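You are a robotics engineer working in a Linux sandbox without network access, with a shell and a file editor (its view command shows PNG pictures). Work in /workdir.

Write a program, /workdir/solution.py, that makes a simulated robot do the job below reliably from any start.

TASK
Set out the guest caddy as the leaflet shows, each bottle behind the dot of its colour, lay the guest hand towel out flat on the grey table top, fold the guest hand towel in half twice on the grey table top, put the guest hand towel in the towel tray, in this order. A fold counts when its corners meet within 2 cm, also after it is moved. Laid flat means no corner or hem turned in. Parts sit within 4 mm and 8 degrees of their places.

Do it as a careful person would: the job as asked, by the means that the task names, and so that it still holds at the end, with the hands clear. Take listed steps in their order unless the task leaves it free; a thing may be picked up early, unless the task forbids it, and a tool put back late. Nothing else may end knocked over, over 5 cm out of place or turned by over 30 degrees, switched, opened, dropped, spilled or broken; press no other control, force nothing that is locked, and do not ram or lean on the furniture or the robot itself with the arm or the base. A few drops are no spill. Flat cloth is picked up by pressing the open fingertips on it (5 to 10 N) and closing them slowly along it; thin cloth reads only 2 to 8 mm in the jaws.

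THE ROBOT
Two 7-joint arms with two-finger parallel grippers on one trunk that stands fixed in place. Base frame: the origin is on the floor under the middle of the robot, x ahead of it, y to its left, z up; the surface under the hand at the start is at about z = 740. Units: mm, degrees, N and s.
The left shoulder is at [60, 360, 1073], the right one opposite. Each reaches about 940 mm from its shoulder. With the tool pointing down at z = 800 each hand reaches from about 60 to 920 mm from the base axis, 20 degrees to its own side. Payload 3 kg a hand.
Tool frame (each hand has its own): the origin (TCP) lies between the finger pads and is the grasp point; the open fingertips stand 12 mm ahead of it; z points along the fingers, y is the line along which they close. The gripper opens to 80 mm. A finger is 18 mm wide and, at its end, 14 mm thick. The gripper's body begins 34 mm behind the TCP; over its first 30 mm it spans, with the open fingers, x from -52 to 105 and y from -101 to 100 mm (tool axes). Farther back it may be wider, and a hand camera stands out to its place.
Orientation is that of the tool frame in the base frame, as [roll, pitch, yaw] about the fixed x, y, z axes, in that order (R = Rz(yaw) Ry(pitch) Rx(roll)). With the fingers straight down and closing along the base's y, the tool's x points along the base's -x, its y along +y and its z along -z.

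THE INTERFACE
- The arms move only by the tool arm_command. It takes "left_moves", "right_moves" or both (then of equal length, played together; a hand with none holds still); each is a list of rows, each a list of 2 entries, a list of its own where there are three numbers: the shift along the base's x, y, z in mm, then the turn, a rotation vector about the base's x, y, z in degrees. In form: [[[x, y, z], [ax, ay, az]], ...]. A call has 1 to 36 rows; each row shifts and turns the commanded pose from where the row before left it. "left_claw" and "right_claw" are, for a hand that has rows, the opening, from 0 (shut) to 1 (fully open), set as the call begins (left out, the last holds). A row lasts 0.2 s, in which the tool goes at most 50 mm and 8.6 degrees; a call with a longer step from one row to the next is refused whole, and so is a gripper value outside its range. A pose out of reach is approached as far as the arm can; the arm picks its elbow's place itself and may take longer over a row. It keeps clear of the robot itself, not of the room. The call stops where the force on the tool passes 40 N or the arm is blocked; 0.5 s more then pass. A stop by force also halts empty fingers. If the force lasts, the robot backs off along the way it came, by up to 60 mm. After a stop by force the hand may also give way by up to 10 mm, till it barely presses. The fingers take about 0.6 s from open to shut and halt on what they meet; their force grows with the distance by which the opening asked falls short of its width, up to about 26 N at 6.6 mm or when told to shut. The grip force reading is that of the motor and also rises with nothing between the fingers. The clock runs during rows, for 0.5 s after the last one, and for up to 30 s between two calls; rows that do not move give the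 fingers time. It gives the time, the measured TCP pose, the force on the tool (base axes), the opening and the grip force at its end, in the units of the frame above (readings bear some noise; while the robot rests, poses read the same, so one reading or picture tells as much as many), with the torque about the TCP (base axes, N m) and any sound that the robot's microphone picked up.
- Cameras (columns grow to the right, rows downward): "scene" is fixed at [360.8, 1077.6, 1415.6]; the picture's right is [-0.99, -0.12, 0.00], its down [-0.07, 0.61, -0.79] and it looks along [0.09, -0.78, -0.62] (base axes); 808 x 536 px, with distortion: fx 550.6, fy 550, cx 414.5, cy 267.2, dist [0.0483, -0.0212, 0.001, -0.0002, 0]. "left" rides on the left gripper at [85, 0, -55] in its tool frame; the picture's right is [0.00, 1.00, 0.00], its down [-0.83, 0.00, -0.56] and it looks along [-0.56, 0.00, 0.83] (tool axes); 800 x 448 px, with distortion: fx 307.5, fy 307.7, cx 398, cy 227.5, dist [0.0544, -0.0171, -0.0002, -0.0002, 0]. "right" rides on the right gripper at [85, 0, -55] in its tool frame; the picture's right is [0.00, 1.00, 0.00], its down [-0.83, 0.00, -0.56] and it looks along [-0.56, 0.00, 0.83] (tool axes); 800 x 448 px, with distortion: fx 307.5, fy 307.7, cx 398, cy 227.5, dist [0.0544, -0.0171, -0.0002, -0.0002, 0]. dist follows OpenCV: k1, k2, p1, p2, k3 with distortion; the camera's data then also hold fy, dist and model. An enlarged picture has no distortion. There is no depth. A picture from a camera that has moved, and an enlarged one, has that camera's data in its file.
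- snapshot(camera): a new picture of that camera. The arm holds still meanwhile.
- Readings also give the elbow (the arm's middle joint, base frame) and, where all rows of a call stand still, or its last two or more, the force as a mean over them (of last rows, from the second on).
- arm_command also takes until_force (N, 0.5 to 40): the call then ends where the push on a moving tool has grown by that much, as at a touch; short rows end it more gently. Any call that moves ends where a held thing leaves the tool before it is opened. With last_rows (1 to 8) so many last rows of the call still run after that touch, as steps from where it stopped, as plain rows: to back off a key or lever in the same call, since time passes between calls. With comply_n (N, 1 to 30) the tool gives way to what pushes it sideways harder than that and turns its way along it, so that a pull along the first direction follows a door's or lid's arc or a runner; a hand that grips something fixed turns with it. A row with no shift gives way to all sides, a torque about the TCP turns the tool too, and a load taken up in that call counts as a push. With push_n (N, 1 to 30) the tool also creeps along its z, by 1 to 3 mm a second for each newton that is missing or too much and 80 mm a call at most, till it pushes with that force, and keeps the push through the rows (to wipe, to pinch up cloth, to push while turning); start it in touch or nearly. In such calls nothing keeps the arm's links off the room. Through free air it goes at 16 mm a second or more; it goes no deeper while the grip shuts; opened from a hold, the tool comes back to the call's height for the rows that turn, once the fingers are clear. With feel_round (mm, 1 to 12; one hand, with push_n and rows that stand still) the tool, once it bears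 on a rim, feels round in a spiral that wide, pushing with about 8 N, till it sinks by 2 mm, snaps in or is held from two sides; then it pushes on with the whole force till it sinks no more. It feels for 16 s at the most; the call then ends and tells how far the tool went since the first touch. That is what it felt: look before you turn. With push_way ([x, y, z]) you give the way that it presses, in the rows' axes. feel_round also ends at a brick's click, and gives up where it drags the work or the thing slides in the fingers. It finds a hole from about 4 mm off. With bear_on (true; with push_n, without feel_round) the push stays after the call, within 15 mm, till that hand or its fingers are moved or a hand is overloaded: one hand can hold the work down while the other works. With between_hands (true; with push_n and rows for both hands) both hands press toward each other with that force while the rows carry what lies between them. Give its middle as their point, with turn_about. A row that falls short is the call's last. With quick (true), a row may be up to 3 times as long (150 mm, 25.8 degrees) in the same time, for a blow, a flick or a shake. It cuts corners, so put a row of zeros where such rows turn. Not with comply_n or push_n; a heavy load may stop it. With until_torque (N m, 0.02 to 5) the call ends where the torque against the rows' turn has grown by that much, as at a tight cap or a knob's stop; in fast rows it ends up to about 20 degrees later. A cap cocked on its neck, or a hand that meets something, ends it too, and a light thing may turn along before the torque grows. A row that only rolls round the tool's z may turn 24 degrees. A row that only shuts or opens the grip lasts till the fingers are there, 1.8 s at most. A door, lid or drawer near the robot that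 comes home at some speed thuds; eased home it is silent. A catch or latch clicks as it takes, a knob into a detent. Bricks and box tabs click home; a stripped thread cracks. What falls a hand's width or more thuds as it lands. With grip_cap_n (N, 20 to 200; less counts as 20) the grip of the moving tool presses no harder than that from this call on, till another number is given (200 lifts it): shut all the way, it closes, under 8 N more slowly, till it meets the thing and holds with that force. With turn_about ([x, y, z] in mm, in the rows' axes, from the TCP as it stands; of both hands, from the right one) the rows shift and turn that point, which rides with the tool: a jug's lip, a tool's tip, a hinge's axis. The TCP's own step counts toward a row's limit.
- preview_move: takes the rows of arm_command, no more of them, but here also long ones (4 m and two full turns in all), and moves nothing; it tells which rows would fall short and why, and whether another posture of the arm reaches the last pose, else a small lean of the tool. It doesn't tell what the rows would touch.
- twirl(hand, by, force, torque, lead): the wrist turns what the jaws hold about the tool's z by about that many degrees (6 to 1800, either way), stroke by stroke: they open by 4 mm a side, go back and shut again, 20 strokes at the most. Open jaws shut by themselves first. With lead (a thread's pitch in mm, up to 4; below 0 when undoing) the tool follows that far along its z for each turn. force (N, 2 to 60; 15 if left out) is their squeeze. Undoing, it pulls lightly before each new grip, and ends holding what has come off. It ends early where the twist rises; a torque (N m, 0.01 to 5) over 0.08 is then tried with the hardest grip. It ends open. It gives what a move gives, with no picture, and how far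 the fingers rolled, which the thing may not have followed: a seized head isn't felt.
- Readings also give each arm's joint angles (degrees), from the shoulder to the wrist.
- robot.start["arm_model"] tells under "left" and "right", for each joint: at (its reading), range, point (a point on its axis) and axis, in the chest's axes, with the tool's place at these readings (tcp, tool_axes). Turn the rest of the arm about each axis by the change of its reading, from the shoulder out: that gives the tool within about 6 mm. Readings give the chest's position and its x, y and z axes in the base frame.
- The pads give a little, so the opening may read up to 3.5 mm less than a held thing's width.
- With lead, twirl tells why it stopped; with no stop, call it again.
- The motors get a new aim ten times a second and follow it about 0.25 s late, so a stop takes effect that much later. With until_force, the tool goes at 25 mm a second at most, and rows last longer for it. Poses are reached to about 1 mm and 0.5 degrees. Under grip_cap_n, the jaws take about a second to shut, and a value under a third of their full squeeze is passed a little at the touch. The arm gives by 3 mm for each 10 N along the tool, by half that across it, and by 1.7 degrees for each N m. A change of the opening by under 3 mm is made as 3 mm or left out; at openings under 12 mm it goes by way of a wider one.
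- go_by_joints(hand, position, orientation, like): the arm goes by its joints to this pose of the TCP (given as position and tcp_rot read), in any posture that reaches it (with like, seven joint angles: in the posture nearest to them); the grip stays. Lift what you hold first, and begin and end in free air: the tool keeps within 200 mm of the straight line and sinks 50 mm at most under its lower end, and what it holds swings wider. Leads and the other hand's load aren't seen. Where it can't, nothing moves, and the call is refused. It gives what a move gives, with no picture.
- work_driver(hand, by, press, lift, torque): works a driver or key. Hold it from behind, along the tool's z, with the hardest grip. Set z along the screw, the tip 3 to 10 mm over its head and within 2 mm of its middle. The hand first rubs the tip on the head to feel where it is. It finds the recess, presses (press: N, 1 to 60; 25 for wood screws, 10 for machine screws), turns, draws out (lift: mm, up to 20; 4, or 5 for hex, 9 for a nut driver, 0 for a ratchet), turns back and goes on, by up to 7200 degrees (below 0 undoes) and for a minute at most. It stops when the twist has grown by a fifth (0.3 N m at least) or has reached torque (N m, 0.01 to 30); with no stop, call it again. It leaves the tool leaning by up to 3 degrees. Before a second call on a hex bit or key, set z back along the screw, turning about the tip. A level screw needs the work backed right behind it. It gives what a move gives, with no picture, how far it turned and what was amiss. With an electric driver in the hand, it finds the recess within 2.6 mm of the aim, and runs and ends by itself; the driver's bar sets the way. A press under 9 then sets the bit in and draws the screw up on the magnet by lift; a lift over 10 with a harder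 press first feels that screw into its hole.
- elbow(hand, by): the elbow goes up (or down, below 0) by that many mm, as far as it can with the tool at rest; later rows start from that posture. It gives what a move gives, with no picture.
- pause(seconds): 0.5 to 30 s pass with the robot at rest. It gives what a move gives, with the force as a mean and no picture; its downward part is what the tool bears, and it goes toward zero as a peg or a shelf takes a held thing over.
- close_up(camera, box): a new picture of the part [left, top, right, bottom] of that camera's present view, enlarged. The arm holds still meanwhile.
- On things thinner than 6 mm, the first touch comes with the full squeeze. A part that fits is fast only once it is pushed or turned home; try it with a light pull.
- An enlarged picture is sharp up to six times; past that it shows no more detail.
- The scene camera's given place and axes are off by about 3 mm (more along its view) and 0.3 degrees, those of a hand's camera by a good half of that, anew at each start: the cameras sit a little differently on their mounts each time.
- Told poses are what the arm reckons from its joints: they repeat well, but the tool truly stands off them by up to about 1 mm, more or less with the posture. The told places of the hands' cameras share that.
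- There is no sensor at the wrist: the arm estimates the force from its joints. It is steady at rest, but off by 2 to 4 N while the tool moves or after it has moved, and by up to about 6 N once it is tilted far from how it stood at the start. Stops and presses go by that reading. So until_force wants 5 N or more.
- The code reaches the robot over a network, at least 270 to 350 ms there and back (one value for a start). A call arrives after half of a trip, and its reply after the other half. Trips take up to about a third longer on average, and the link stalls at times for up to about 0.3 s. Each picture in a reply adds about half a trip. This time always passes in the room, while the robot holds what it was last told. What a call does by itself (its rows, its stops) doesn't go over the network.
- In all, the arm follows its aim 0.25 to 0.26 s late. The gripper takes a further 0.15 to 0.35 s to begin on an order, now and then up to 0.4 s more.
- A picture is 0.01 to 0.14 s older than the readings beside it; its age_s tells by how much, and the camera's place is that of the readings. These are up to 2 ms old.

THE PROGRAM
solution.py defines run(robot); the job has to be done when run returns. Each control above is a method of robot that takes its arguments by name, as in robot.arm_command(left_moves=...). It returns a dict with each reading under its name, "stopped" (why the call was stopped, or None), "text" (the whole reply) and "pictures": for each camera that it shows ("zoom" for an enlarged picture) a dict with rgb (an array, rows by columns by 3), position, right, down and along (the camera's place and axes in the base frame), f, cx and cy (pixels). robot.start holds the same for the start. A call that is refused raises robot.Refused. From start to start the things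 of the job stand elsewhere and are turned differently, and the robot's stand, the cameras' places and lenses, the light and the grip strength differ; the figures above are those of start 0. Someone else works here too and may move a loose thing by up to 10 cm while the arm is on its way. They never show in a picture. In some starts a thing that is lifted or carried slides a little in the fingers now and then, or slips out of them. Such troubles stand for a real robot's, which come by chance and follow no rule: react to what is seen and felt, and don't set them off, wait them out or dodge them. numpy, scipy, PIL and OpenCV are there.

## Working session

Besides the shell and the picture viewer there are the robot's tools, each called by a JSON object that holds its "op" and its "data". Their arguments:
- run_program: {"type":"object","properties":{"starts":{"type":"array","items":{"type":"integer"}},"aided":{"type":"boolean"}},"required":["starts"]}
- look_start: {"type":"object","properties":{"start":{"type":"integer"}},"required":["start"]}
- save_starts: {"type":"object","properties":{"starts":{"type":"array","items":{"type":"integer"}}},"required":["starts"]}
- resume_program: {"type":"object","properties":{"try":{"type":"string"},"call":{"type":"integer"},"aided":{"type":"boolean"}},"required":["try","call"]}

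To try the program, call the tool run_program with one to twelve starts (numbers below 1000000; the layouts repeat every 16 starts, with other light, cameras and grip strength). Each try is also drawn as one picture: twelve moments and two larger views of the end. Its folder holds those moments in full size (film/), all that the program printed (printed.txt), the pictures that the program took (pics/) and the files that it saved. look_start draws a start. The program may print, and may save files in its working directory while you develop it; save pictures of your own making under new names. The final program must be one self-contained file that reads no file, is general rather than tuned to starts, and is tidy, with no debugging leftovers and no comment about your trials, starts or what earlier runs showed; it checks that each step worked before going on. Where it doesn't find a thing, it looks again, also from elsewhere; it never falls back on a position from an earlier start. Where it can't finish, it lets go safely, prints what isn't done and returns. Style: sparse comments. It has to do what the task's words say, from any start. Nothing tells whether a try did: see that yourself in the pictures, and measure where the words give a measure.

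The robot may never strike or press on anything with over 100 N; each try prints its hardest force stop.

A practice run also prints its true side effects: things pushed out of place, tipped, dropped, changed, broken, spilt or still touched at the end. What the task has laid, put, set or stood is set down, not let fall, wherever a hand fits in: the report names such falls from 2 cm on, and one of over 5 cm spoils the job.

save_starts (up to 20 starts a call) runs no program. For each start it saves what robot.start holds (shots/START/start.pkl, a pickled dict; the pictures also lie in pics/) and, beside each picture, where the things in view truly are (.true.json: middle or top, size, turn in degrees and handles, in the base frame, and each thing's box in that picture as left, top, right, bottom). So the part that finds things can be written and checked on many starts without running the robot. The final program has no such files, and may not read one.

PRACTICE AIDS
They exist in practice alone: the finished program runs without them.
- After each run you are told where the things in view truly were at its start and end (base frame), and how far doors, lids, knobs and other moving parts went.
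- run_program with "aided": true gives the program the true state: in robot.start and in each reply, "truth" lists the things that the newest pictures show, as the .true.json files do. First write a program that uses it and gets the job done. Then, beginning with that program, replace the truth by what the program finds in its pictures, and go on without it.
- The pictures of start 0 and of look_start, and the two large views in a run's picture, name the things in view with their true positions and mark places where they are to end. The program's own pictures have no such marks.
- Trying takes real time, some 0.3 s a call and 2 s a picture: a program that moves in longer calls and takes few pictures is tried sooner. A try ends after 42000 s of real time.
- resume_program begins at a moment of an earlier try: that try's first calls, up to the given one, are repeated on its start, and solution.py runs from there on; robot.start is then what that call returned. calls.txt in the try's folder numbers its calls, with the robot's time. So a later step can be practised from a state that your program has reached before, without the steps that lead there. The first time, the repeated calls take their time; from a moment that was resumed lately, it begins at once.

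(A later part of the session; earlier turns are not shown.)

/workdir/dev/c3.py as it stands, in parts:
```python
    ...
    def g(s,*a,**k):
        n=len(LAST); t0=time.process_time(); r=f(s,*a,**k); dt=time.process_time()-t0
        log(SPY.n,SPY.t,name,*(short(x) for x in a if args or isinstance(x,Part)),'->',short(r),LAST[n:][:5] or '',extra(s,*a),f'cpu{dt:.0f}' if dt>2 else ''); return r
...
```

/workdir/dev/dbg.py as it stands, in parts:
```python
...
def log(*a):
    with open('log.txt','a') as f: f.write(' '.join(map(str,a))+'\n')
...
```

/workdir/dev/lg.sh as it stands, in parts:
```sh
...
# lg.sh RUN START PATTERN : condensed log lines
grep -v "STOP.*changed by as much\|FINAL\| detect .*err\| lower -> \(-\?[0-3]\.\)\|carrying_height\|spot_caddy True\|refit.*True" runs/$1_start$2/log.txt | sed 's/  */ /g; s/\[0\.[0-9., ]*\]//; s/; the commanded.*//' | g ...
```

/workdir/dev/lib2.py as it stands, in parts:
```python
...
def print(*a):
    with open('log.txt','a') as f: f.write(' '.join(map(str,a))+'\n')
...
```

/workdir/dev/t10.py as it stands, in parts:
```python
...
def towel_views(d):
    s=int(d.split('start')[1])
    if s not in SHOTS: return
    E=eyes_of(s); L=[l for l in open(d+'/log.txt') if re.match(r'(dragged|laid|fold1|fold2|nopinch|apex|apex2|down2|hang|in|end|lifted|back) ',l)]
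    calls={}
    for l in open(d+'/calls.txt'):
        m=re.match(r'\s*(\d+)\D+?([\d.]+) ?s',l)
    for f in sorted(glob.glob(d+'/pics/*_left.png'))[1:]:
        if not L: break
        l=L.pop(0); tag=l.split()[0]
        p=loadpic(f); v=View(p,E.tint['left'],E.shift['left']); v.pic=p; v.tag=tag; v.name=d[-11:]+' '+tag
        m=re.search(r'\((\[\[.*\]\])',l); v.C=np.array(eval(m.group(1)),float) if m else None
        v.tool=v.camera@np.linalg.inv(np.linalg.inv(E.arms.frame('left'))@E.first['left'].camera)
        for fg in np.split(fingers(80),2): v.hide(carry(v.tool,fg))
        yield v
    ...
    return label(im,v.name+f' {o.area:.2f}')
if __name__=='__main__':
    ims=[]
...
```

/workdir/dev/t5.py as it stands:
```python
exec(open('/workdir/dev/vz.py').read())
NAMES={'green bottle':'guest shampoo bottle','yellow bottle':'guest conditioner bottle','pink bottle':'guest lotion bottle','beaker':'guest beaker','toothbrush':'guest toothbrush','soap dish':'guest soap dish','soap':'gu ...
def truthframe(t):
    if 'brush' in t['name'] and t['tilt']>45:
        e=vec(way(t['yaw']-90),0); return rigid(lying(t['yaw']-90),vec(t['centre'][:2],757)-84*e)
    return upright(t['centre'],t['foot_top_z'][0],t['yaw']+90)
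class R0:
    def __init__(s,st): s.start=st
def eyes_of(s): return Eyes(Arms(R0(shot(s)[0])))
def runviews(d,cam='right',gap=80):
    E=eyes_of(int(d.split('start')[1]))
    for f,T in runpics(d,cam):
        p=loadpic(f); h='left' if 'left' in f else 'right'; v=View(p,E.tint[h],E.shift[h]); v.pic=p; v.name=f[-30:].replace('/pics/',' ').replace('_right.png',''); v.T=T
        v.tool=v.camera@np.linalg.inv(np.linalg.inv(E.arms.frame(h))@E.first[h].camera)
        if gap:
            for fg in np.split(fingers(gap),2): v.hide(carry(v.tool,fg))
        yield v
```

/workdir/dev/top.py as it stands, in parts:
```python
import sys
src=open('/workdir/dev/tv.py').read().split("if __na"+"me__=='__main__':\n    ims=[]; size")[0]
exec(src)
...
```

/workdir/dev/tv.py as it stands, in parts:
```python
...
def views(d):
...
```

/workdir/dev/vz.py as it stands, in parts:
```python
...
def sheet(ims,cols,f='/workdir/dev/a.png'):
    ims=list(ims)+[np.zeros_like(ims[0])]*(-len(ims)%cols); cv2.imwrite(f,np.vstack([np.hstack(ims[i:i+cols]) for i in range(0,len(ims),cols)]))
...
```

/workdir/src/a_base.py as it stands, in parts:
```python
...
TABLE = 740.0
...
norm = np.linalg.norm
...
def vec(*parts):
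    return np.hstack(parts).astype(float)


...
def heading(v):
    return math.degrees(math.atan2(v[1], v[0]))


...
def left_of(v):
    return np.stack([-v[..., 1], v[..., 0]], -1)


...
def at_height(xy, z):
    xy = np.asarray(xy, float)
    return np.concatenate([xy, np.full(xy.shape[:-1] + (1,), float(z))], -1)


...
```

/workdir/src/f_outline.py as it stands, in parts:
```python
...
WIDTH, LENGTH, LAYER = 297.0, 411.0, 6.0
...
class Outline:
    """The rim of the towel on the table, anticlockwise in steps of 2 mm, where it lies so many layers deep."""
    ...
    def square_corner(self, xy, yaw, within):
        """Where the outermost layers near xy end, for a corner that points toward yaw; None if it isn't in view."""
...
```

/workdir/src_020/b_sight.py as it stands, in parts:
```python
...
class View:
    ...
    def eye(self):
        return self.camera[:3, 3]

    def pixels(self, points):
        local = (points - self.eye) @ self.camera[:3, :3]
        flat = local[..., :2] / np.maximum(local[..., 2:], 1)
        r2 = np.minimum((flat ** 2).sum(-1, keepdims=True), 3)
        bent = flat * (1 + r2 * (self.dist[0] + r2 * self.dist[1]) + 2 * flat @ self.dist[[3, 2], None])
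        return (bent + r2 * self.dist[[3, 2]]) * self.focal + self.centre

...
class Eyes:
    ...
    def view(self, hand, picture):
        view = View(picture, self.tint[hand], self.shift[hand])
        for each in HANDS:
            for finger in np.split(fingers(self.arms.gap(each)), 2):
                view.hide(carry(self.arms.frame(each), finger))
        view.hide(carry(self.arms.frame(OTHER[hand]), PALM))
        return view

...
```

```bash
cd /workdir && cat src/e_caddy.py
```

```text
# ---------------------------------------------------------------- the caddy

Plan = namedtuple("Plan", "cost hand pick place start goal")
HOVER, CARRY = 70.0, 125.0
NUDGES = [(0, 0), (0, 0), (0, 1), (0, -1), (1, 0.4), (-1, -0.4), (1, -0.8), (-1, 0.8)]
OUTLOOKS = [(-100, 0), (-60, -190), (-60, 190), (-220, 0), (-60, 450)]


class Caddy:
    def __init__(self, bench):
        self.bench, self.arms, self.eyes, self.parts = bench, bench.arms, bench.eyes, bench.parts
        self.brush, self.dish, self.soap = self.parts[4:]

    def read_dots(self, view):
        hues = view.hue[view.index(view.pixels(carry(self.bench.caddy, DOTS)))]
        order = min(itertools.permutations(range(3)),
                    key=lambda order: sum(abs(wrap(hues[i] - COLOURS[c][0])) for i, c in zip(order, BOTTLE_COLOURS)))
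        for part, i in zip(self.parts, order):
            part.seat = vec(BOTTLE_HOLE_X, DOTS[i][1], CADDY_FLOOR)

    def seat(self, part):
        return self.bench.caddy @ rigid(np.eye(3), part.seat)

    # ---- seeing

    def taller(self, part):
        top = part.block(part.frame).top
        return [body for p in self.parts if p.frame is not None and p.block(p.frame).top > top + 12 for body in p.bodies()]

    def refit(self, part, view, close=False):
        view = view.without(self.taller(part))
        frame, score = fit(part.shape, part.frame, [view], part.freedoms(part.frame, 8), part.middle())
        if close and part.strayed and score < 0.5:
            frame, score = fit(part.shape, frame, [view], part.leeway(frame), part.middle())
        good = score > 0.38 and (part.shape.matches(view, frame) > 0.5 or close and score > 0.45)
        part.frame, part.strayed = frame if good else None, part.strayed or not good
        return good

    def likely_spots(self):
        middle = self.bench.caddy[:2, 3]
        spots = lattice(((self.bench.edge or 150) - 30, middle[0] + 130), (middle[1] - 350, middle[1] + 620), step=4)
        if self.bench.leaflet is None:
            return spots
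        local = carry(np.linalg.inv(self.bench.leaflet), at_height(spots, TABLE))
        return spots[(local[:, 0] < 0) | (np.abs(local[:, 1]) > 260)]

    def detect(self, part, view):
        """Finds a part that is still as it was laid ready."""
        z, rotations = part.rests[0]
        found = search(part.shape, [view], self.likely_spots(), z, rotations, part.freedoms(rotations[0], 8)[:3])
        part.frame = next((frame for score, colour, frame in found if score > 0.45 and colour > 0.6), None)

    def recover(self, part, views):
        """Finds a part that may have fallen onto anything; that takes two views."""
        spots, best = self.likely_spots(), (0.47, None)
        colours = [probes[0][0] for probes in (part.shape.probes, part.shape.fallen)]
        shown = np.any([views[0].shows(colour, at_height(spots, TABLE + 30)) for colour in colours], 0)
        spots = spots[cKDTree(spots[shown]).query(spots, distance_upper_bound=part.height + 30)[0] < math.inf]
        for (z, rotations), lift in itertools.product(part.rests, (0, 10, 30)):
            for *_, frame in search(part.shape, views, spots, z + lift, rotations, on_table(6, 5), 0.6, 2):
                for roll in (0, -110, 110) if part is self.brush else (0,):
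                    rolled = frame @ upright((0, 0), 0, roll)
                    middle = carry(rolled, (0, 0, part.height / 2))
                    rolled, score = fit(part.shape, rolled, views, part.leeway(rolled), middle)
                    if score > best[0] and min(part.shape.matches(view, rolled) for view in views) > 0.35:
                        best = score, rolled
        part.frame = best[1]
        if part.frame is not None:
            part.frame[2, 3] += max(0, TABLE - carry(part.frame, part.outline())[:, 2].min())

    def note_rest(self):
        frame = self.brush.frame
        if frame is not None and not stands(frame) and abs(frame[2, 3] - 757) < 3 and frame[2, 1] > 0.8:
            self.bench.rest = [Block(carry(frame, (0, 0, z)), TABLE + top, (half, 16), heading(frame[:, 2]))
                               for z, top, half in ((60, 6, 40), (27, 18, 7), (93, 18, 7))]

    def survey(self, wanted, view=None):
        """Brings the places of the loose parts up to date; looks from more places for the wanted one."""
        views = []
        for shift in OUTLOOKS:
            views.append(view or self.bench.look_at(self.bench.caddy[:2, 3] + shift))
            view, loose = None, [part for part in self.parts if not part.home]
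            if len(views) == 1:
                self.bench.spot_caddy(views[0])
                self.bench.spot_cloth(views[0])
                for part in loose:
                    if part.frame is not None:
                        self.refit(part, views[0])
            for part in [part for part in loose if part.frame is None]:
                if not part.strayed:
                    self.detect(part, views[-1])
                for earlier in views[:-1]:
                    if part.frame is None and (part is wanted or part.strayed and len(views) == 2):
                        self.recover(part, [earlier, views[-1]])
            if wanted.frame is not None and (len(views) > 1 or all(part.frame is not None for part in loose)):
                break
        self.note_rest()

    def is_home(self, part, view):
        seat = self.seat(part) @ upright((0, 0), -2 * (part is self.soap))
        frame, score = fit(part.shape, seat, [view], part.freedoms(seat, 4) + [slide((0, 0, 1), 2)])
        error = frame[:3, 3] - seat[:3, 3]
        part.home = score > 0.3 and norm(error[:2]) < 4 and abs(error[2]) < 5
        part.frame = seat if part.home else None
        return part.home

    def see_brush_in_hole(self, view, yaw):
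        """It may lean there."""
        frame = self.seat(self.brush) @ upright((0, 0), 0, yaw)
        frame, score = fit(BRUSH, frame, [view], [pivot(axis, 7) for axis in np.eye(3)[:2]], carry(frame, (0, 0, 13)))
        return frame if score > 0.28 else None

    # ---- planning

    def holds(self, hand, part, frame, grip, gap, blocks):
        """(cost, pose, frame) for each way to hold the part there with this grip."""
        found = []
        for angle in part.turns:
            turned = frame @ upright((0, 0), 0, angle)
            pose = pose_of(hand, turned @ grip)
            cost = strain(hand, pose) + strain(hand, moved(pose, z=HOVER)) + 0.05 * norm(pose[4:])
            if cost < math.inf and norm(pose[4:]) < 88:
                cost += crowding(pose, gap, blocks, [part.block(frame)])
                found.append((cost, pose, turned))
        return [hold for hold in found if hold[0] < math.inf]

    def options(self, part, start, goals, blocks):
        found = []
        for hand, (extra, grip) in itertools.product(HANDS, part.grips):
            picks = self.holds(hand, part, start, grip, part.spread, blocks)
            if not picks:
                continue
            places = [hold for goal in goals for hold in self.holds(hand, part, goal, grip, part.width + 9, blocks)]
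            yaw = self.arms.pose(hand)[3]
            plans = [Plan(extra + first + second + 0.03 * abs(pick[3] - place[3]) + 0.02 * abs(pick[3] - yaw)
                          + 30 * (hand == "left"), hand, pick, place, start, goal)
                     for first, pick, _ in picks for second, place, goal in places]
            found += sorted(plans, key=lambda plan: plan.cost)[:3]
        return sorted(found, key=lambda plan: plan.cost)

    def checked(self, plans):
        for plan in plans[:10]:
            hand, hover = plan.hand, moved(plan.pick, z=HOVER)
            self.bench.park(OTHER[hand])
            path = self.arms.route(hand, self.arms.pose(hand), hover, self.bench.headroom()) + [plan.pick]
            path += self.arms.route(hand, plan.pick, plan.place, max(plan.pick[2], plan.place[2]) + HOVER)
            if self.arms.can_follow({hand: path}):
                return plan
        return None

    def free_frames(self, part, blocks):
        """Frames on the open table from which the part can be put into the caddy."""
        middle, edge = self.bench.caddy[:2, 3], self.bench.edge or 390
        spots = lattice((edge + 80, middle[0] + 60), (middle[1] - 260, middle[1] + 360), step=30)
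        room = np.min([block.beside(spots) for block in blocks], 0)
        ease = np.minimum(room, 75) - 0.3 * np.abs(norm(spots - SHOULDER["right"][:2], axis=1) - 520).clip(130)
        frames, chosen = [], []
        for spot in spots[np.argsort(-ease)]:
            if len(chosen) < 6 and all(norm(spot - other) > 55 for other in chosen):
                chosen.append(spot)
                if part is self.brush:
                    frames += [self.squared(part, rigid(lying(a), vec(spot - 84 * way(a), TABLE + 5.7)), part.frame)
                               for a in range(0, 360, 30)]
                else:
                    frames += [upright(spot, TABLE, a) for a in range(0, 180, 180 if part.round else 45)]
        rated = []
        for frame in frames:
            points = carry(frame, part.outline())
            clear = min(points[:, 0].min() - edge - 40, *(block.distance(points) for block in blocks))
            plans = self.options(part, frame, self.seats(part), blocks) if clear > 10 else []
            rated += [(plans[0].cost - min(clear, 25), frame)] if plans else []
        return [frame for _, frame in sorted(rated, key=lambda r: r[0])[:8]]

    def squared(self, part, frame, like):
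        """The jaws roll a lying brush onto its back or its side, whichever is nearer."""
        if part is not self.brush or stands(frame):
            return frame
        roll, wanted = (math.degrees(math.atan2(f[2, 0], f[2, 1])) for f in (frame, like))
        return frame @ upright((0, 0), 0, 90 * np.clip(round(wanted / 90), -1, 1) - roll)

    def seats(self, part):
        on_its_side = part is self.brush and abs(part.frame[2, 0]) > 0.7
        return [self.seat(part) @ upright((0, 0), 0, yaw) for yaw in range(0, 360, 90 if on_its_side else 360)]

    def obstacles(self, part):
        return self.bench.blocks(part) + [Heap(self.bench.cloth, TABLE + 20, 9)]

    def plan(self, part):
        """A plan, and whether it ends in the caddy or on a better spot of the table."""
        start, blocks = self.squared(part, part.frame, part.frame), self.obstacles(part)
        plan = self.checked(self.options(part, start, self.seats(part), blocks))
        if plan:
            return plan, True
        return self.checked(self.options(part, start, self.free_frames(part, blocks), blocks)), False

    def carrying_height(self, part, hand, goal, held):
        """As low as leaves room under the part and round the hand all the way."""
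        start, blocks = self.arms.pose(hand), self.obstacles(part)
        for height in max(start[2], goal[2] + part.rim + 22) + np.arange(0, CARRY, 20):
            path = [pose for pose in self.arms.route(hand, moved(start, z=height - start[2]), goal, height)
                    if pose[2] >= height]
            path = np.vstack([np.linspace(a, b, 10) for a, b in zip([moved(start, z=height - start[2])] + path, path)])
            points = np.vstack([carry(frame_of(pose) @ held, part.outline()) for pose in path]) - (0, 0, 14)
            if (min(block.distance(points) for block in blocks) > 6
                    and all(crowding(pose, part.width, blocks) < 10 for pose in path)):
                break
        return height

    # ---- handling

    def grasp(self, part, hand, pose):
        arms = self.arms
        arms.move(hand, moved(pose, z=45), moved(pose, z=45), moved(pose, z=45), gap=part.spread)
        arms.move(hand, pose, step=8, until_force=10)
        if arms.pose(hand)[2] < pose[2] + 3:
            arms.settle(hand, pose)
            arms.hold([hand], gap=0, grip_cap_n=20)
            if self.holding(part, hand):
                return True
        self.let_go(hand)
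        return False

    def pick(self, part, plan):
        self.arms.travel(plan.hand, moved(plan.pick, z=HOVER), self.bench.headroom(), gap=80)
        if not self.refit(part, self.eyes.look(plan.hand), close=True):
            return False
        shift = self.squared(part, part.frame, plan.start) @ np.linalg.inv(plan.start)
        part.frame, part.strayed = None, True
        return self.grasp(part, plan.hand, pose_of(plan.hand, shift @ frame_of(plan.pick)))

    def holding(self, part, hand):
        return 0.5 * part.width < self.arms.gap(hand) < part.width + 7

    def let_go(self, hand):
        self.arms.hold([hand], gap=max(self.arms.gap(hand), 0) + 9)
        pose = self.arms.pose(hand)
        if norm(pose[4:]) > 45:
            pose[:3] -= 32 * axes(pose)[:, 2]
        self.arms.move(hand, pose, moved(pose, z=85 - 0.5 * norm(pose[4:])), step=25)
        self.arms.hold([hand], gap=80)

    def gauge(self, part, hand, held, view):
        """The part's frame in the tool's, as this picture shows it; None if it doesn't."""
        tool = self.arms.frame(hand)
        x, y, z = tool[:3, :3].T
        best = 0.22, None
        for slip, swing in ((0, 4), (0, 20), (12, 12), (22, 12))[:2 + 2 * (part.height > 50)]:
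            freedoms = [slide(x, 4), slide(z, 7 if slip else 4), pivot(y, swing), slide(y, 1.5)]
            freedoms += [pivot(x, min(swing + 2, 8))] * (part in (self.dish, self.soap))
            frame, score = fit(part.shape, upright((0, 0), -slip) @ tool @ held, [view], freedoms, tool[:3, 3])
            if score > best[0] + 0.08:
                best = score, np.linalg.inv(tool) @ frame
            if score > 0.55:
                break
        return best[1]

    def gauge_brush(self, hand, held):
        """The held brush is seen end-on by its own hand's camera, so the other one looks at it."""
        arms, other = self.arms, OTHER[hand]
        shown = vec(540, 170 * SIDE[hand], 1040, -180 * SIDE[hand], 60, 0)
        if not arms.travel(hand, shown, 1020, step=40) and not self.holding(self.brush, hand):
            return None
        middle = carry(arms.frame(hand) @ held, (0, 0, 90))
        arms.travel(other, looking(middle, 370, 90 * SIDE[hand], 64), 1080)
        seen = self.gauge(self.brush, hand, held, self.eyes.look(other))
        self.bench.park(other)
        if seen is None:
            return None
        slip = carry(held @ np.linalg.inv(seen), np.zeros(3))
        return rigid(seen[:3, :3], seen[:3, 3] + seen[:3, :3] @ held[:3, :3].T @ slip * (norm(slip) < 4.5))

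    def aim(self, part, hand, held):
        """Looks at the held part and the caddy under it; gives the part's frame in the tool's."""
        view = self.eyes.look(hand)
        if part is not self.brush:
            held = self.gauge(part, hand, held, view)
        if held is not None:
            tool = self.arms.frame(hand)
            hidden = part.bodies(tool @ held)
            if part is self.brush:
                frame, score = fit(CADDY, self.bench.caddy, [view.without(hidden + self.bench.bodies())],
                                   [slide(vec(unit(tool[:2, 1]), 0), 4)])
                self.bench.caddy = frame if score > 0.3 else self.bench.caddy
            else:
                self.bench.spot_caddy(view, hidden)
        return held

    def lower(self, hand, pose, force=6):
        """Gives the height above the pose at which the hand came to a stop."""
        self.arms.move(hand, moved(pose, z=-2), step=4, until_force=force)
        return self.arms.pose(hand)[2] - pose[2]

    def stir(self, hand, pose, rim):
        """Sinks in small circles, so that the part finds the way in by itself."""
        self.arms.move(hand, *[moved(pose, 1.7 * way(60 * k), rim + 2 - k / 5) for k in range(30)], until_force=9)

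    def insert(self, part, plan, held):
        arms, hand = self.arms, plan.hand
        place = np.linalg.inv(self.bench.caddy) @ plan.goal
        if part is self.brush and not stands(plan.start):
            held = self.gauge_brush(hand, held)
        for attempt, nudge in enumerate([(0, 0)] * 2 + NUDGES):
            if held is not None and 0 < attempt < 4 and self.holding(part, hand):
                held = self.aim(part, hand, held)
            if held is None or not self.holding(part, hand):
                return False
            pose = pose_of(hand, self.bench.caddy @ place @ np.linalg.inv(held))
            pose = moved(pose, vec(nudge) * (1.0 if part is self.dish else 2.8))
            above = moved(pose, z=part.rim + (25, 14, 7)[min(attempt, 2)])
            if norm((arms.pose(hand) - pose)[:2]) > 15:
                height = self.carrying_height(part, hand, pose, held)
                if not arms.travel(hand, moved(pose, z=height - pose[2]), height, step=30) or attempt:
                    continue
            if attempt == 0:
                continue
            arms.move(hand, moved(above, z=max(arms.pose(hand)[2] - above[2], 0)), above, above, step=30)
            arms.settle(hand, above)
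            if attempt > 1:
                if part is self.dish:
                    self.stir(hand, pose, part.rim)
                short = self.lower(hand, pose)
                if 3 < short < part.rim - 6 or short > part.rim + 4:
                    short = self.lower(hand, pose, 9)
                if short < (6 if part is self.soap else 3.5):
                    return True
                arms.move(hand, above)
        return False

    def set_down(self, part, hand, pose, held):
        self.arms.travel(hand, moved(pose, z=35), self.carrying_height(part, hand, moved(pose, z=20), held), step=30)
        self.lower(hand, pose, 8)

    def right_brush(self, yaw=0.0):
        """Looks at the brush in its hole from above, and sets it upright by its head where it needs that."""
        arms, brush = self.arms, self.brush
        brush.frame, brush.home = self.seat(brush), False
        for tries_left in range(4, -1, -1):
            plan = self.checked(self.options(brush, self.seat(brush), [self.seat(brush)], self.obstacles(brush)))
            if not plan:
                break
            arms.travel(plan.hand, moved(plan.pick, z=HOVER), self.bench.headroom(), gap=80)
            view = self.eyes.look(plan.hand)
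            self.bench.spot_caddy(view)
            brush.frame, seat = self.see_brush_in_hole(view, yaw), self.seat(brush)
            if brush.frame is None:
                break
            brush.home = norm((brush.middle() - seat[:3, 3])[:2]) < 3 and abs(yaw) < 20 or not tries_left
            if brush.home:
                break
            plan = self.checked(self.options(brush, brush.frame, [seat], self.obstacles(brush)))
            if plan and arms.travel(plan.hand, moved(plan.pick, z=HOVER)) and self.grasp(brush, plan.hand, plan.pick):
                arms.move(plan.hand, moved(plan.pick, z=2), moved(plan.place, z=2), step=5)
                arms.settle(plan.hand, plan.place)
                self.let_go(plan.hand)
                yaw = 0.0

    def put_in(self, part):
        plan, direct = self.plan(part)
        if not plan or not self.pick(part, plan):
            return plan is not None
        arms, hand, caddy = self.arms, plan.hand, self.bench.caddy
        taken, held = arms.pose(hand), np.linalg.inv(frame_of(plan.place)) @ plan.goal
        arms.move(hand, moved(taken, z=25), step=12)
        done = direct and self.insert(part, plan, held)
        if not done and self.holding(part, hand):
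            self.set_down(part, hand, taken if direct else plan.place, held)
        self.let_go(hand)
        if done and part is self.brush:
            self.right_brush(heading((np.linalg.inv(caddy) @ plan.goal)[:, 0]))
        elif done:
            view = self.eyes.look(hand)
            self.bench.spot_caddy(view, part.bodies(self.seat(part)))
            self.is_home(part, view)
        return True

    def set_out(self, view=None):
        for part in self.parts:
            for _ in range(8):
                if part.home or part is self.soap and not self.dish.home:
                    break
                self.survey(part, view)
                view = None
                if part.frame is None or not self.put_in(part):
                    break
        return [part.name for part in self.parts if not part.home]
```

```bash
cd /workdir && cat > dev/iv.py <<'E'
import sys,re
exec(open('/workdir/dev/tv.py').read().split("if __na"+"me__")[0])
def inspections(run,starts):
    for s in starts:
        d=f'/workdir/runs/{run}_start{s}'; vs={int(v.name.split(':')[1][:3]):v for v in views(d)}
        for l in open(d+'/log.txt'):
            if 'INSPECT' in l:
                n=int(l.split()[0]); k=int(l.split()[3]); a=[vec(list(map(float,x.split()))) for x in re.findall(r'\[([^\]]*)\]',l)]
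                if n in vs: yield vs[n],k,a[0],a[1]
if __name__=='__main__':
    ims=[]
    for v,k,t,on in inspections(sys.argv[1],sys.argv[2].split(',')):
        c=v.pixels(vec(t,750)); R=50; im=cv2.getRectSubPix(v.pic['rgb'],(2*R,2*R),tuple(map(float,c))); im=cv2.resize(im,None,fx=3,fy=3,interpolation=cv2.INTER_CUBIC)
        for i,p in enumerate(v.pixels(v.C)):
            q=tuple(np.int32((p-c+R)*3)); cv2.circle(im,q,2,(255,0,0),-1); cv2.putText(im,str(i),(q[0]+4,q[1]),0,.4,(255,255,0),1)
        cv2.putText(im,v.name,(3,12),0,.45,(0,0,255),1); ims.append(im)
    sheet(ims,6)
E
grep -n "def sheet" -A6 dev/t10.py | head -12; python dev/iv.py 022 1,3,6,7,9,11,15
```

```text
(no output)
```

View /workdir/dev/a.png

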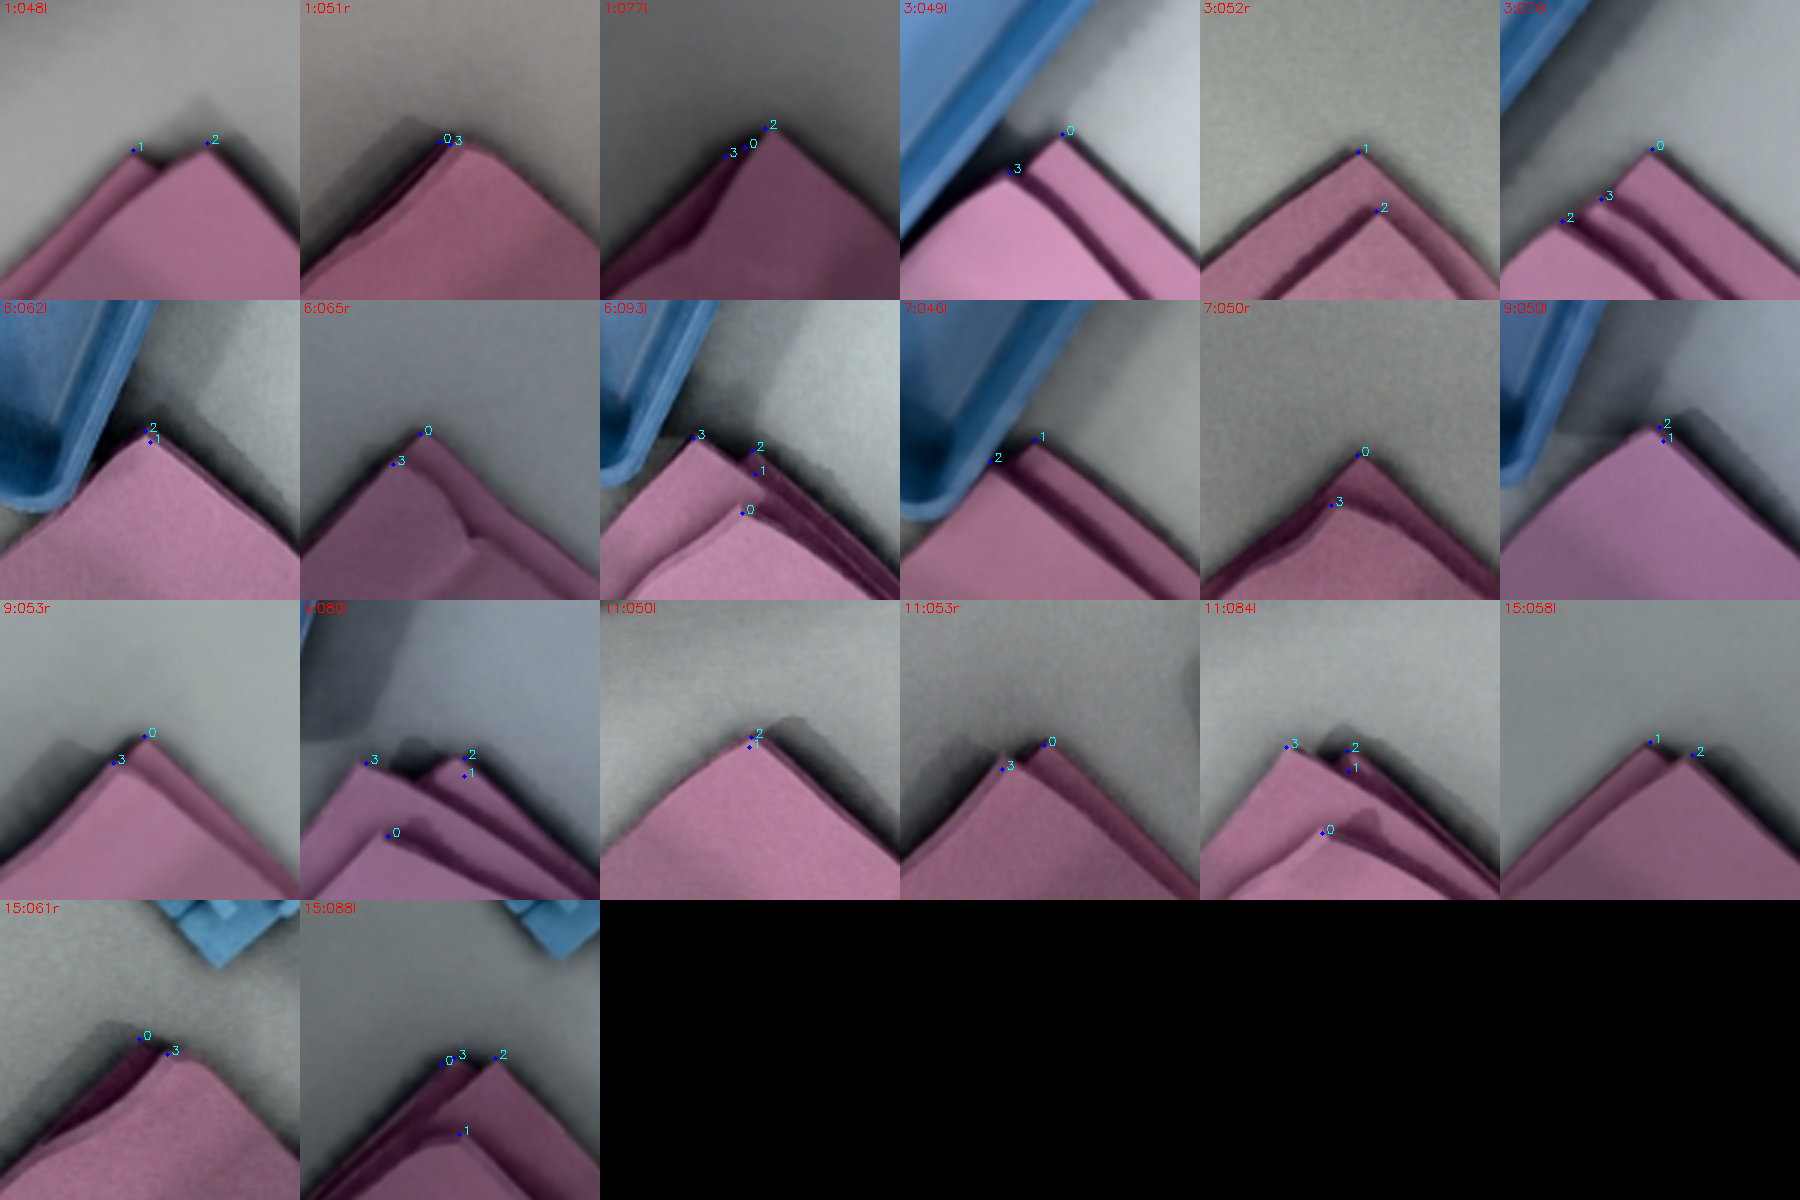

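```bash
cd /workdir && for s in 1 2 3 10 11 12; do echo == $s; grep -i "fold\|stow\|packet" runs/020_start$s/log.txt | sed 's/\.0\b//g; s/, /,/g' | cut -c1-210; done
```

```text
== 1
32 97.6 fold -> False   
49 133.6 fold -> False   
68 175.1 fold -> True   
71 184.3 fold1 [[572,-83,743],[564,212,743],[572,210,750],[579,-80,750]] 0.52 756
88 217.6 fold -> True   
92 226.5 fold2 [[582,195,769],[578,203,743],[584,203,749],[586,211,767]] 0.26 771
106 262.6 stow -> True   
112 270 stow [[815,394,763],[664,281,760],[682,316,749],[792,325,749]] 0.3 803
== 2
52 141.1 fold -> True   
55 150.4 fold1 [[547,-83,743],[558,211,744],[538,213,750],[548,-82,763]] 0.51 766
58 156.6 fold -> False   
63 167.3 fold -> False   
68 177.8 fold -> False   
70 182.7 fold2 [[547,-83,743],[558,211,744],[538,213,750],[548,-82,763]] 0.51 766
== 3
40 111.8 fold -> True   
43 121.8 fold1 [[547,343,745],[532,49,743],[531,44,749],[550,335,750]] 0.5 763
46 126.3 fold -> False   
52 137 fold -> False   
57 145.8 fold -> False   
59 149.7 fold2 [[547,343,745],[532,49,743],[531,44,749],[550,335,750]] 0.5 763
== 10
33 92.3 fold -> False   
50 132.4 fold -> False   
67 170.1 fold -> False   
70 179.9 fold1 [[793,-103,743],[790,194,743],[381,198,741],[378,-90,740]] 1 748
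== 11
43 107.7 fold -> True   
46 116.6 fold1 [[563,-171,743],[574,124,743],[583,120,756],[557,-169,764]] 0.52 764
65 153.3 fold -> True   
68 163.6 fold2 [[579,108,765],[582,100,743],[592,95,748],[592,135,743]] 0.3 778
80 199.2 stow -> True   
82 203.6 stow [[695,303,765],[564,272,749],[693,304,749],[706,339,749]] 0.31 795
== 12
41 115.7 fold -> True   
44 125.6 fold1 [[636,28,743],[595,321,743],[606,321,756],[640,35,746]] 0.52 758
63 162.8 fold -> True   
68 176.1 fold2 [[615,304,774],[616,304,743],[628,303,749],[618,319,771]] 0.27 776
78 203.5 stow -> True   
80 207.1 stow [[672,563,771],[674,559,749],[674,563,755],[669,579,770]] 0.28 779
```

```bash
cd /workdir && cat > dev/iv2.py <<'E'
import sys
exec(open('/workdir/dev/iv.py').read().split("if __na"+"me__")[0])
ims=[]
for v,k,t,on in inspections(sys.argv[1],sys.argv[2].split(',')):
    out=left_of(on); out*=np.sign(out@(v.eye[:2]-t)); z=740+6*k
    s=np.arange(-75,35,.5); G=t+s[None,:,None]*on+s[:,None,None]*out
    px=np.float32(v.pixels(at_height(G,z))); g=cv2.remap(np.float32(v.image[...,0]),px,None,cv2.INTER_LINEAR); L=np.log(g.clip(.02)); L-=np.median(L[60:100,60:100])
    im=cv2.cvtColor(np.uint8((160+L*260).clip(0,255)),cv2.COLOR_GRAY2BGR)
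    for i,c in enumerate(v.C):
        q=(int(((c[:2]-t)@on+75)*2),int(((c[:2]-t)@out+75)*2)); cv2.circle(im,q,2,(0,0,255),-1); cv2.putText(im,str(i),(q[0]+3,q[1]),0,.4,(0,200,0),1)
    cv2.putText(im,v.name,(3,12),0,.45,(0,0,255),1); ims.append(im)
sheet(ims,7)
E
python dev/iv2.py 022 1,3,6,7,9,11,15
```

```text
(no output)
```

View /workdir/dev/a.png

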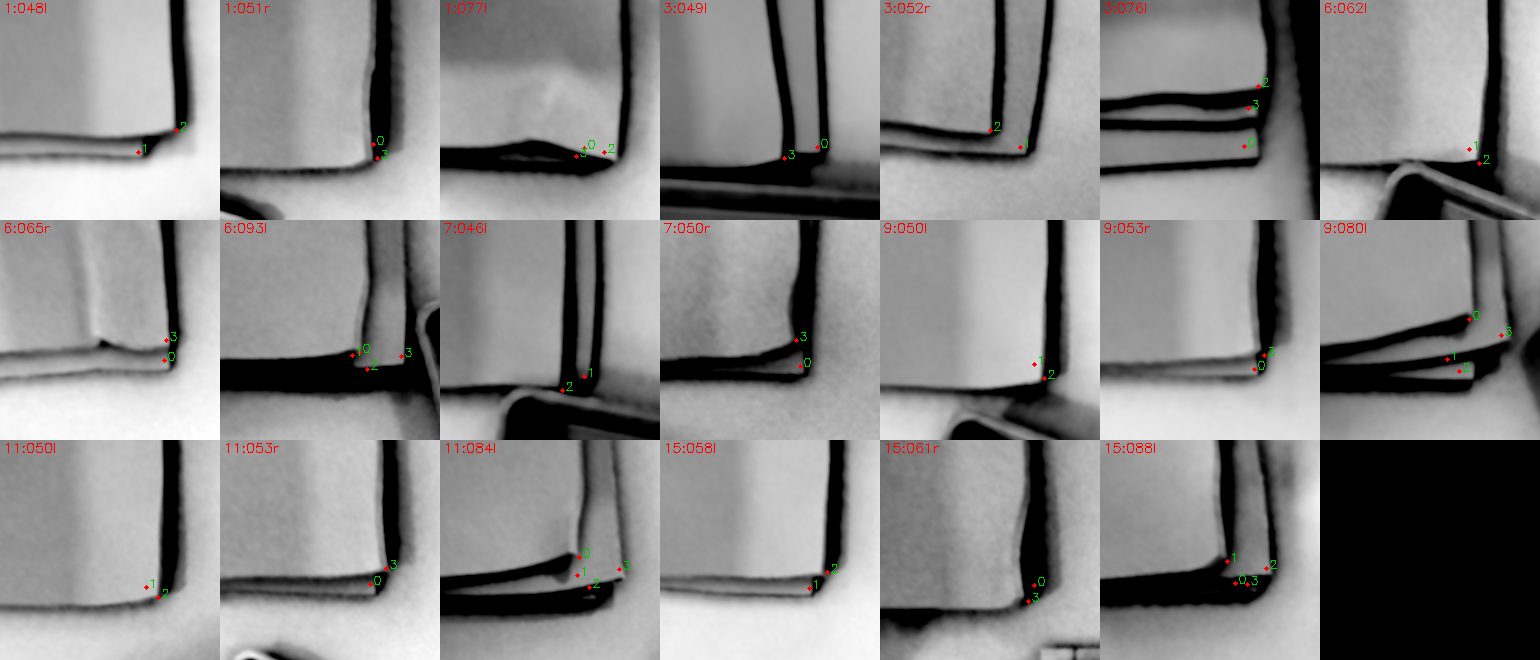

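```bash
cd /workdir && cat >> src/f_outline.py <<'E'


def top_corner(view, near, normals, layers):
    """The corner of the uppermost layer: going outward along either normal, it ends at the first dark line."""
    steps, ends = np.arange(-70.0, 36.0), vec(-25, -25)
    for k in (0, 1, 0, 1):
        beside = ends[1 - k] - np.arange(7, 24, 2)
        spots = near + steps[:, None, None] * normals[k] + beside[:, None] * normals[1 - k]
        pixels = np.float32(view.pixels(at_height(spots, TABLE + LAYER * layers)))
        profile = np.log(cv2.remap(np.float32(view.image[..., 0]), pixels, None, cv2.INTER_LINEAR).clip(0.02))
        dark = np.flatnonzero(np.median(profile[:-4] - profile[4:], 1) > 0.14)
        if not len(dark):
            return None
        ends[k] = steps[dark[0] + 3]
    return near + ends @ normals
E
cat > dev/iv3.py <<'E'
import sys
exec(open('/workdir/dev/iv.py').read().split("if __na"+"me__")[0])
np.set_printoptions(suppress=True,precision=0)
for v,k,t,on in inspections(sys.argv[1],sys.argv[2].split(',')):
    out=left_of(on); out*=np.sign(out@(v.eye[:2]-t)); N=np.array([on,out])
    T=top_corner(v,t,N,k); S=Outline(v,k).square_corner(t,heading(on+out),40)
    C=v.C[norm(v.C[:,:2]-t,axis=1)<60]; C=C[np.argsort(C[:,2])]; L=(C[:,:2]-t)@N.T
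    print(v.name,k,'top err',None if T is None else N@(T-t)-L[-1],'sil err',None if S is None else N@(S-t)-L.max(0),'truth',L.round().tolist(),C[-1,2])
E
python dev/iv3.py 022 1,3,6,7,9,11,15
```

```text
1:048l 2 top err [-3.  1.] sil err [-0. -1.] truth [[-6.0, 1.0], [13.0, -10.0]] 751.0
1:051r 2 top err [-7.  3.] sil err [-1.  3.] truth [[2.0, -3.0], [4.0, 4.0]] 759.0
1:077l 4 top err [20. -3.] sil err [ 4. -1.] truth [[-3.0, -1.0], [7.0, 1.0], [-7.0, 3.0]] 750.0
3:049l 2 top err [-2.  2.] sil err [-0.  1.] truth [[4.0, -1.0], [-13.0, 4.0]] 751.0
3:052r 2 top err [-0. -1.] sil err [6. 1.] truth [[-5.0, -1.0], [-20.0, -10.0]] 749.0
3:076l 4 top err [3. 1.] sil err [-5.  2.] truth [[-3.0, -2.0], [-1.0, -21.0], [4.0, -32.0]] 758.0
6:062l 2 top err [-0. -2.] sil err [2. 0.] truth [[-0.0, -0.0], [4.0, 6.0]] 755.0
6:065r 2 top err [-0.  3.] sil err [1. 3.] truth [[7.0, -5.0], [8.0, -15.0]] 750.0
6:093l 4 top err [-1. -0.] sil err [-2. -0.] truth [[-9.0, -7.0], [-1.0, -0.0], [16.0, -7.0], [-5.0, -9.0]] 770.0
7:046l 2 top err [-2. -4.] sil err [ 3. -4.] truth [[-3.0, 3.0], [-14.0, 10.0]] 751.0
7:050r 2 top err [-5.  6.] sil err [1. 3.] truth [[-5.0, -2.0], [-7.0, -15.0]] 754.0
9:050l 2 top err [-2.  2.] sil err [-0.  3.] truth [[2.0, -3.0], [7.0, 4.0]] 753.0
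9:053r 2 top err [-7.  0.] sil err [-3.  1.] truth [[2.0, -0.0], [7.0, -7.0]] 759.0
9:080l 4 top err [ 0. -1.] sil err [-4. -1.] truth [[-11.0, -5.0], [-5.0, 1.0], [16.0, -17.0], [-0.0, -25.0]] 768.0
11:050l 2 top err [-1.  1.] sil err [1. 2.] truth [[-2.0, -1.0], [4.0, 4.0]] 754.0
11:053r 2 top err [-4.  2.] sil err [-1.  3.] truth [[0.0, -3.0], [8.0, -11.0]] 759.0
11:084l 4 top err [-2.  0.] sil err [-4.  2.] truth [[-6.0, -7.0], [-0.0, -1.0], [14.0, -10.0], [-6.0, -16.0]] 771.0
15:058l 2 top err [-2.  1.] sil err [-1.  1.] truth [[-0.0, -1.0], [8.0, -9.0]] 752.0
15:061r 2 top err [-5.  2.] sil err [-1.  2.] truth [[2.0, -2.0], [-1.0, 6.0]] 761.0
15:088l 4 top err [-5.  3.] sil err [-3. -0.] truth [[-7.0, -3.0], [-1.0, -3.0], [8.0, -11.0], [-11.0, -14.0]] 770.0
```

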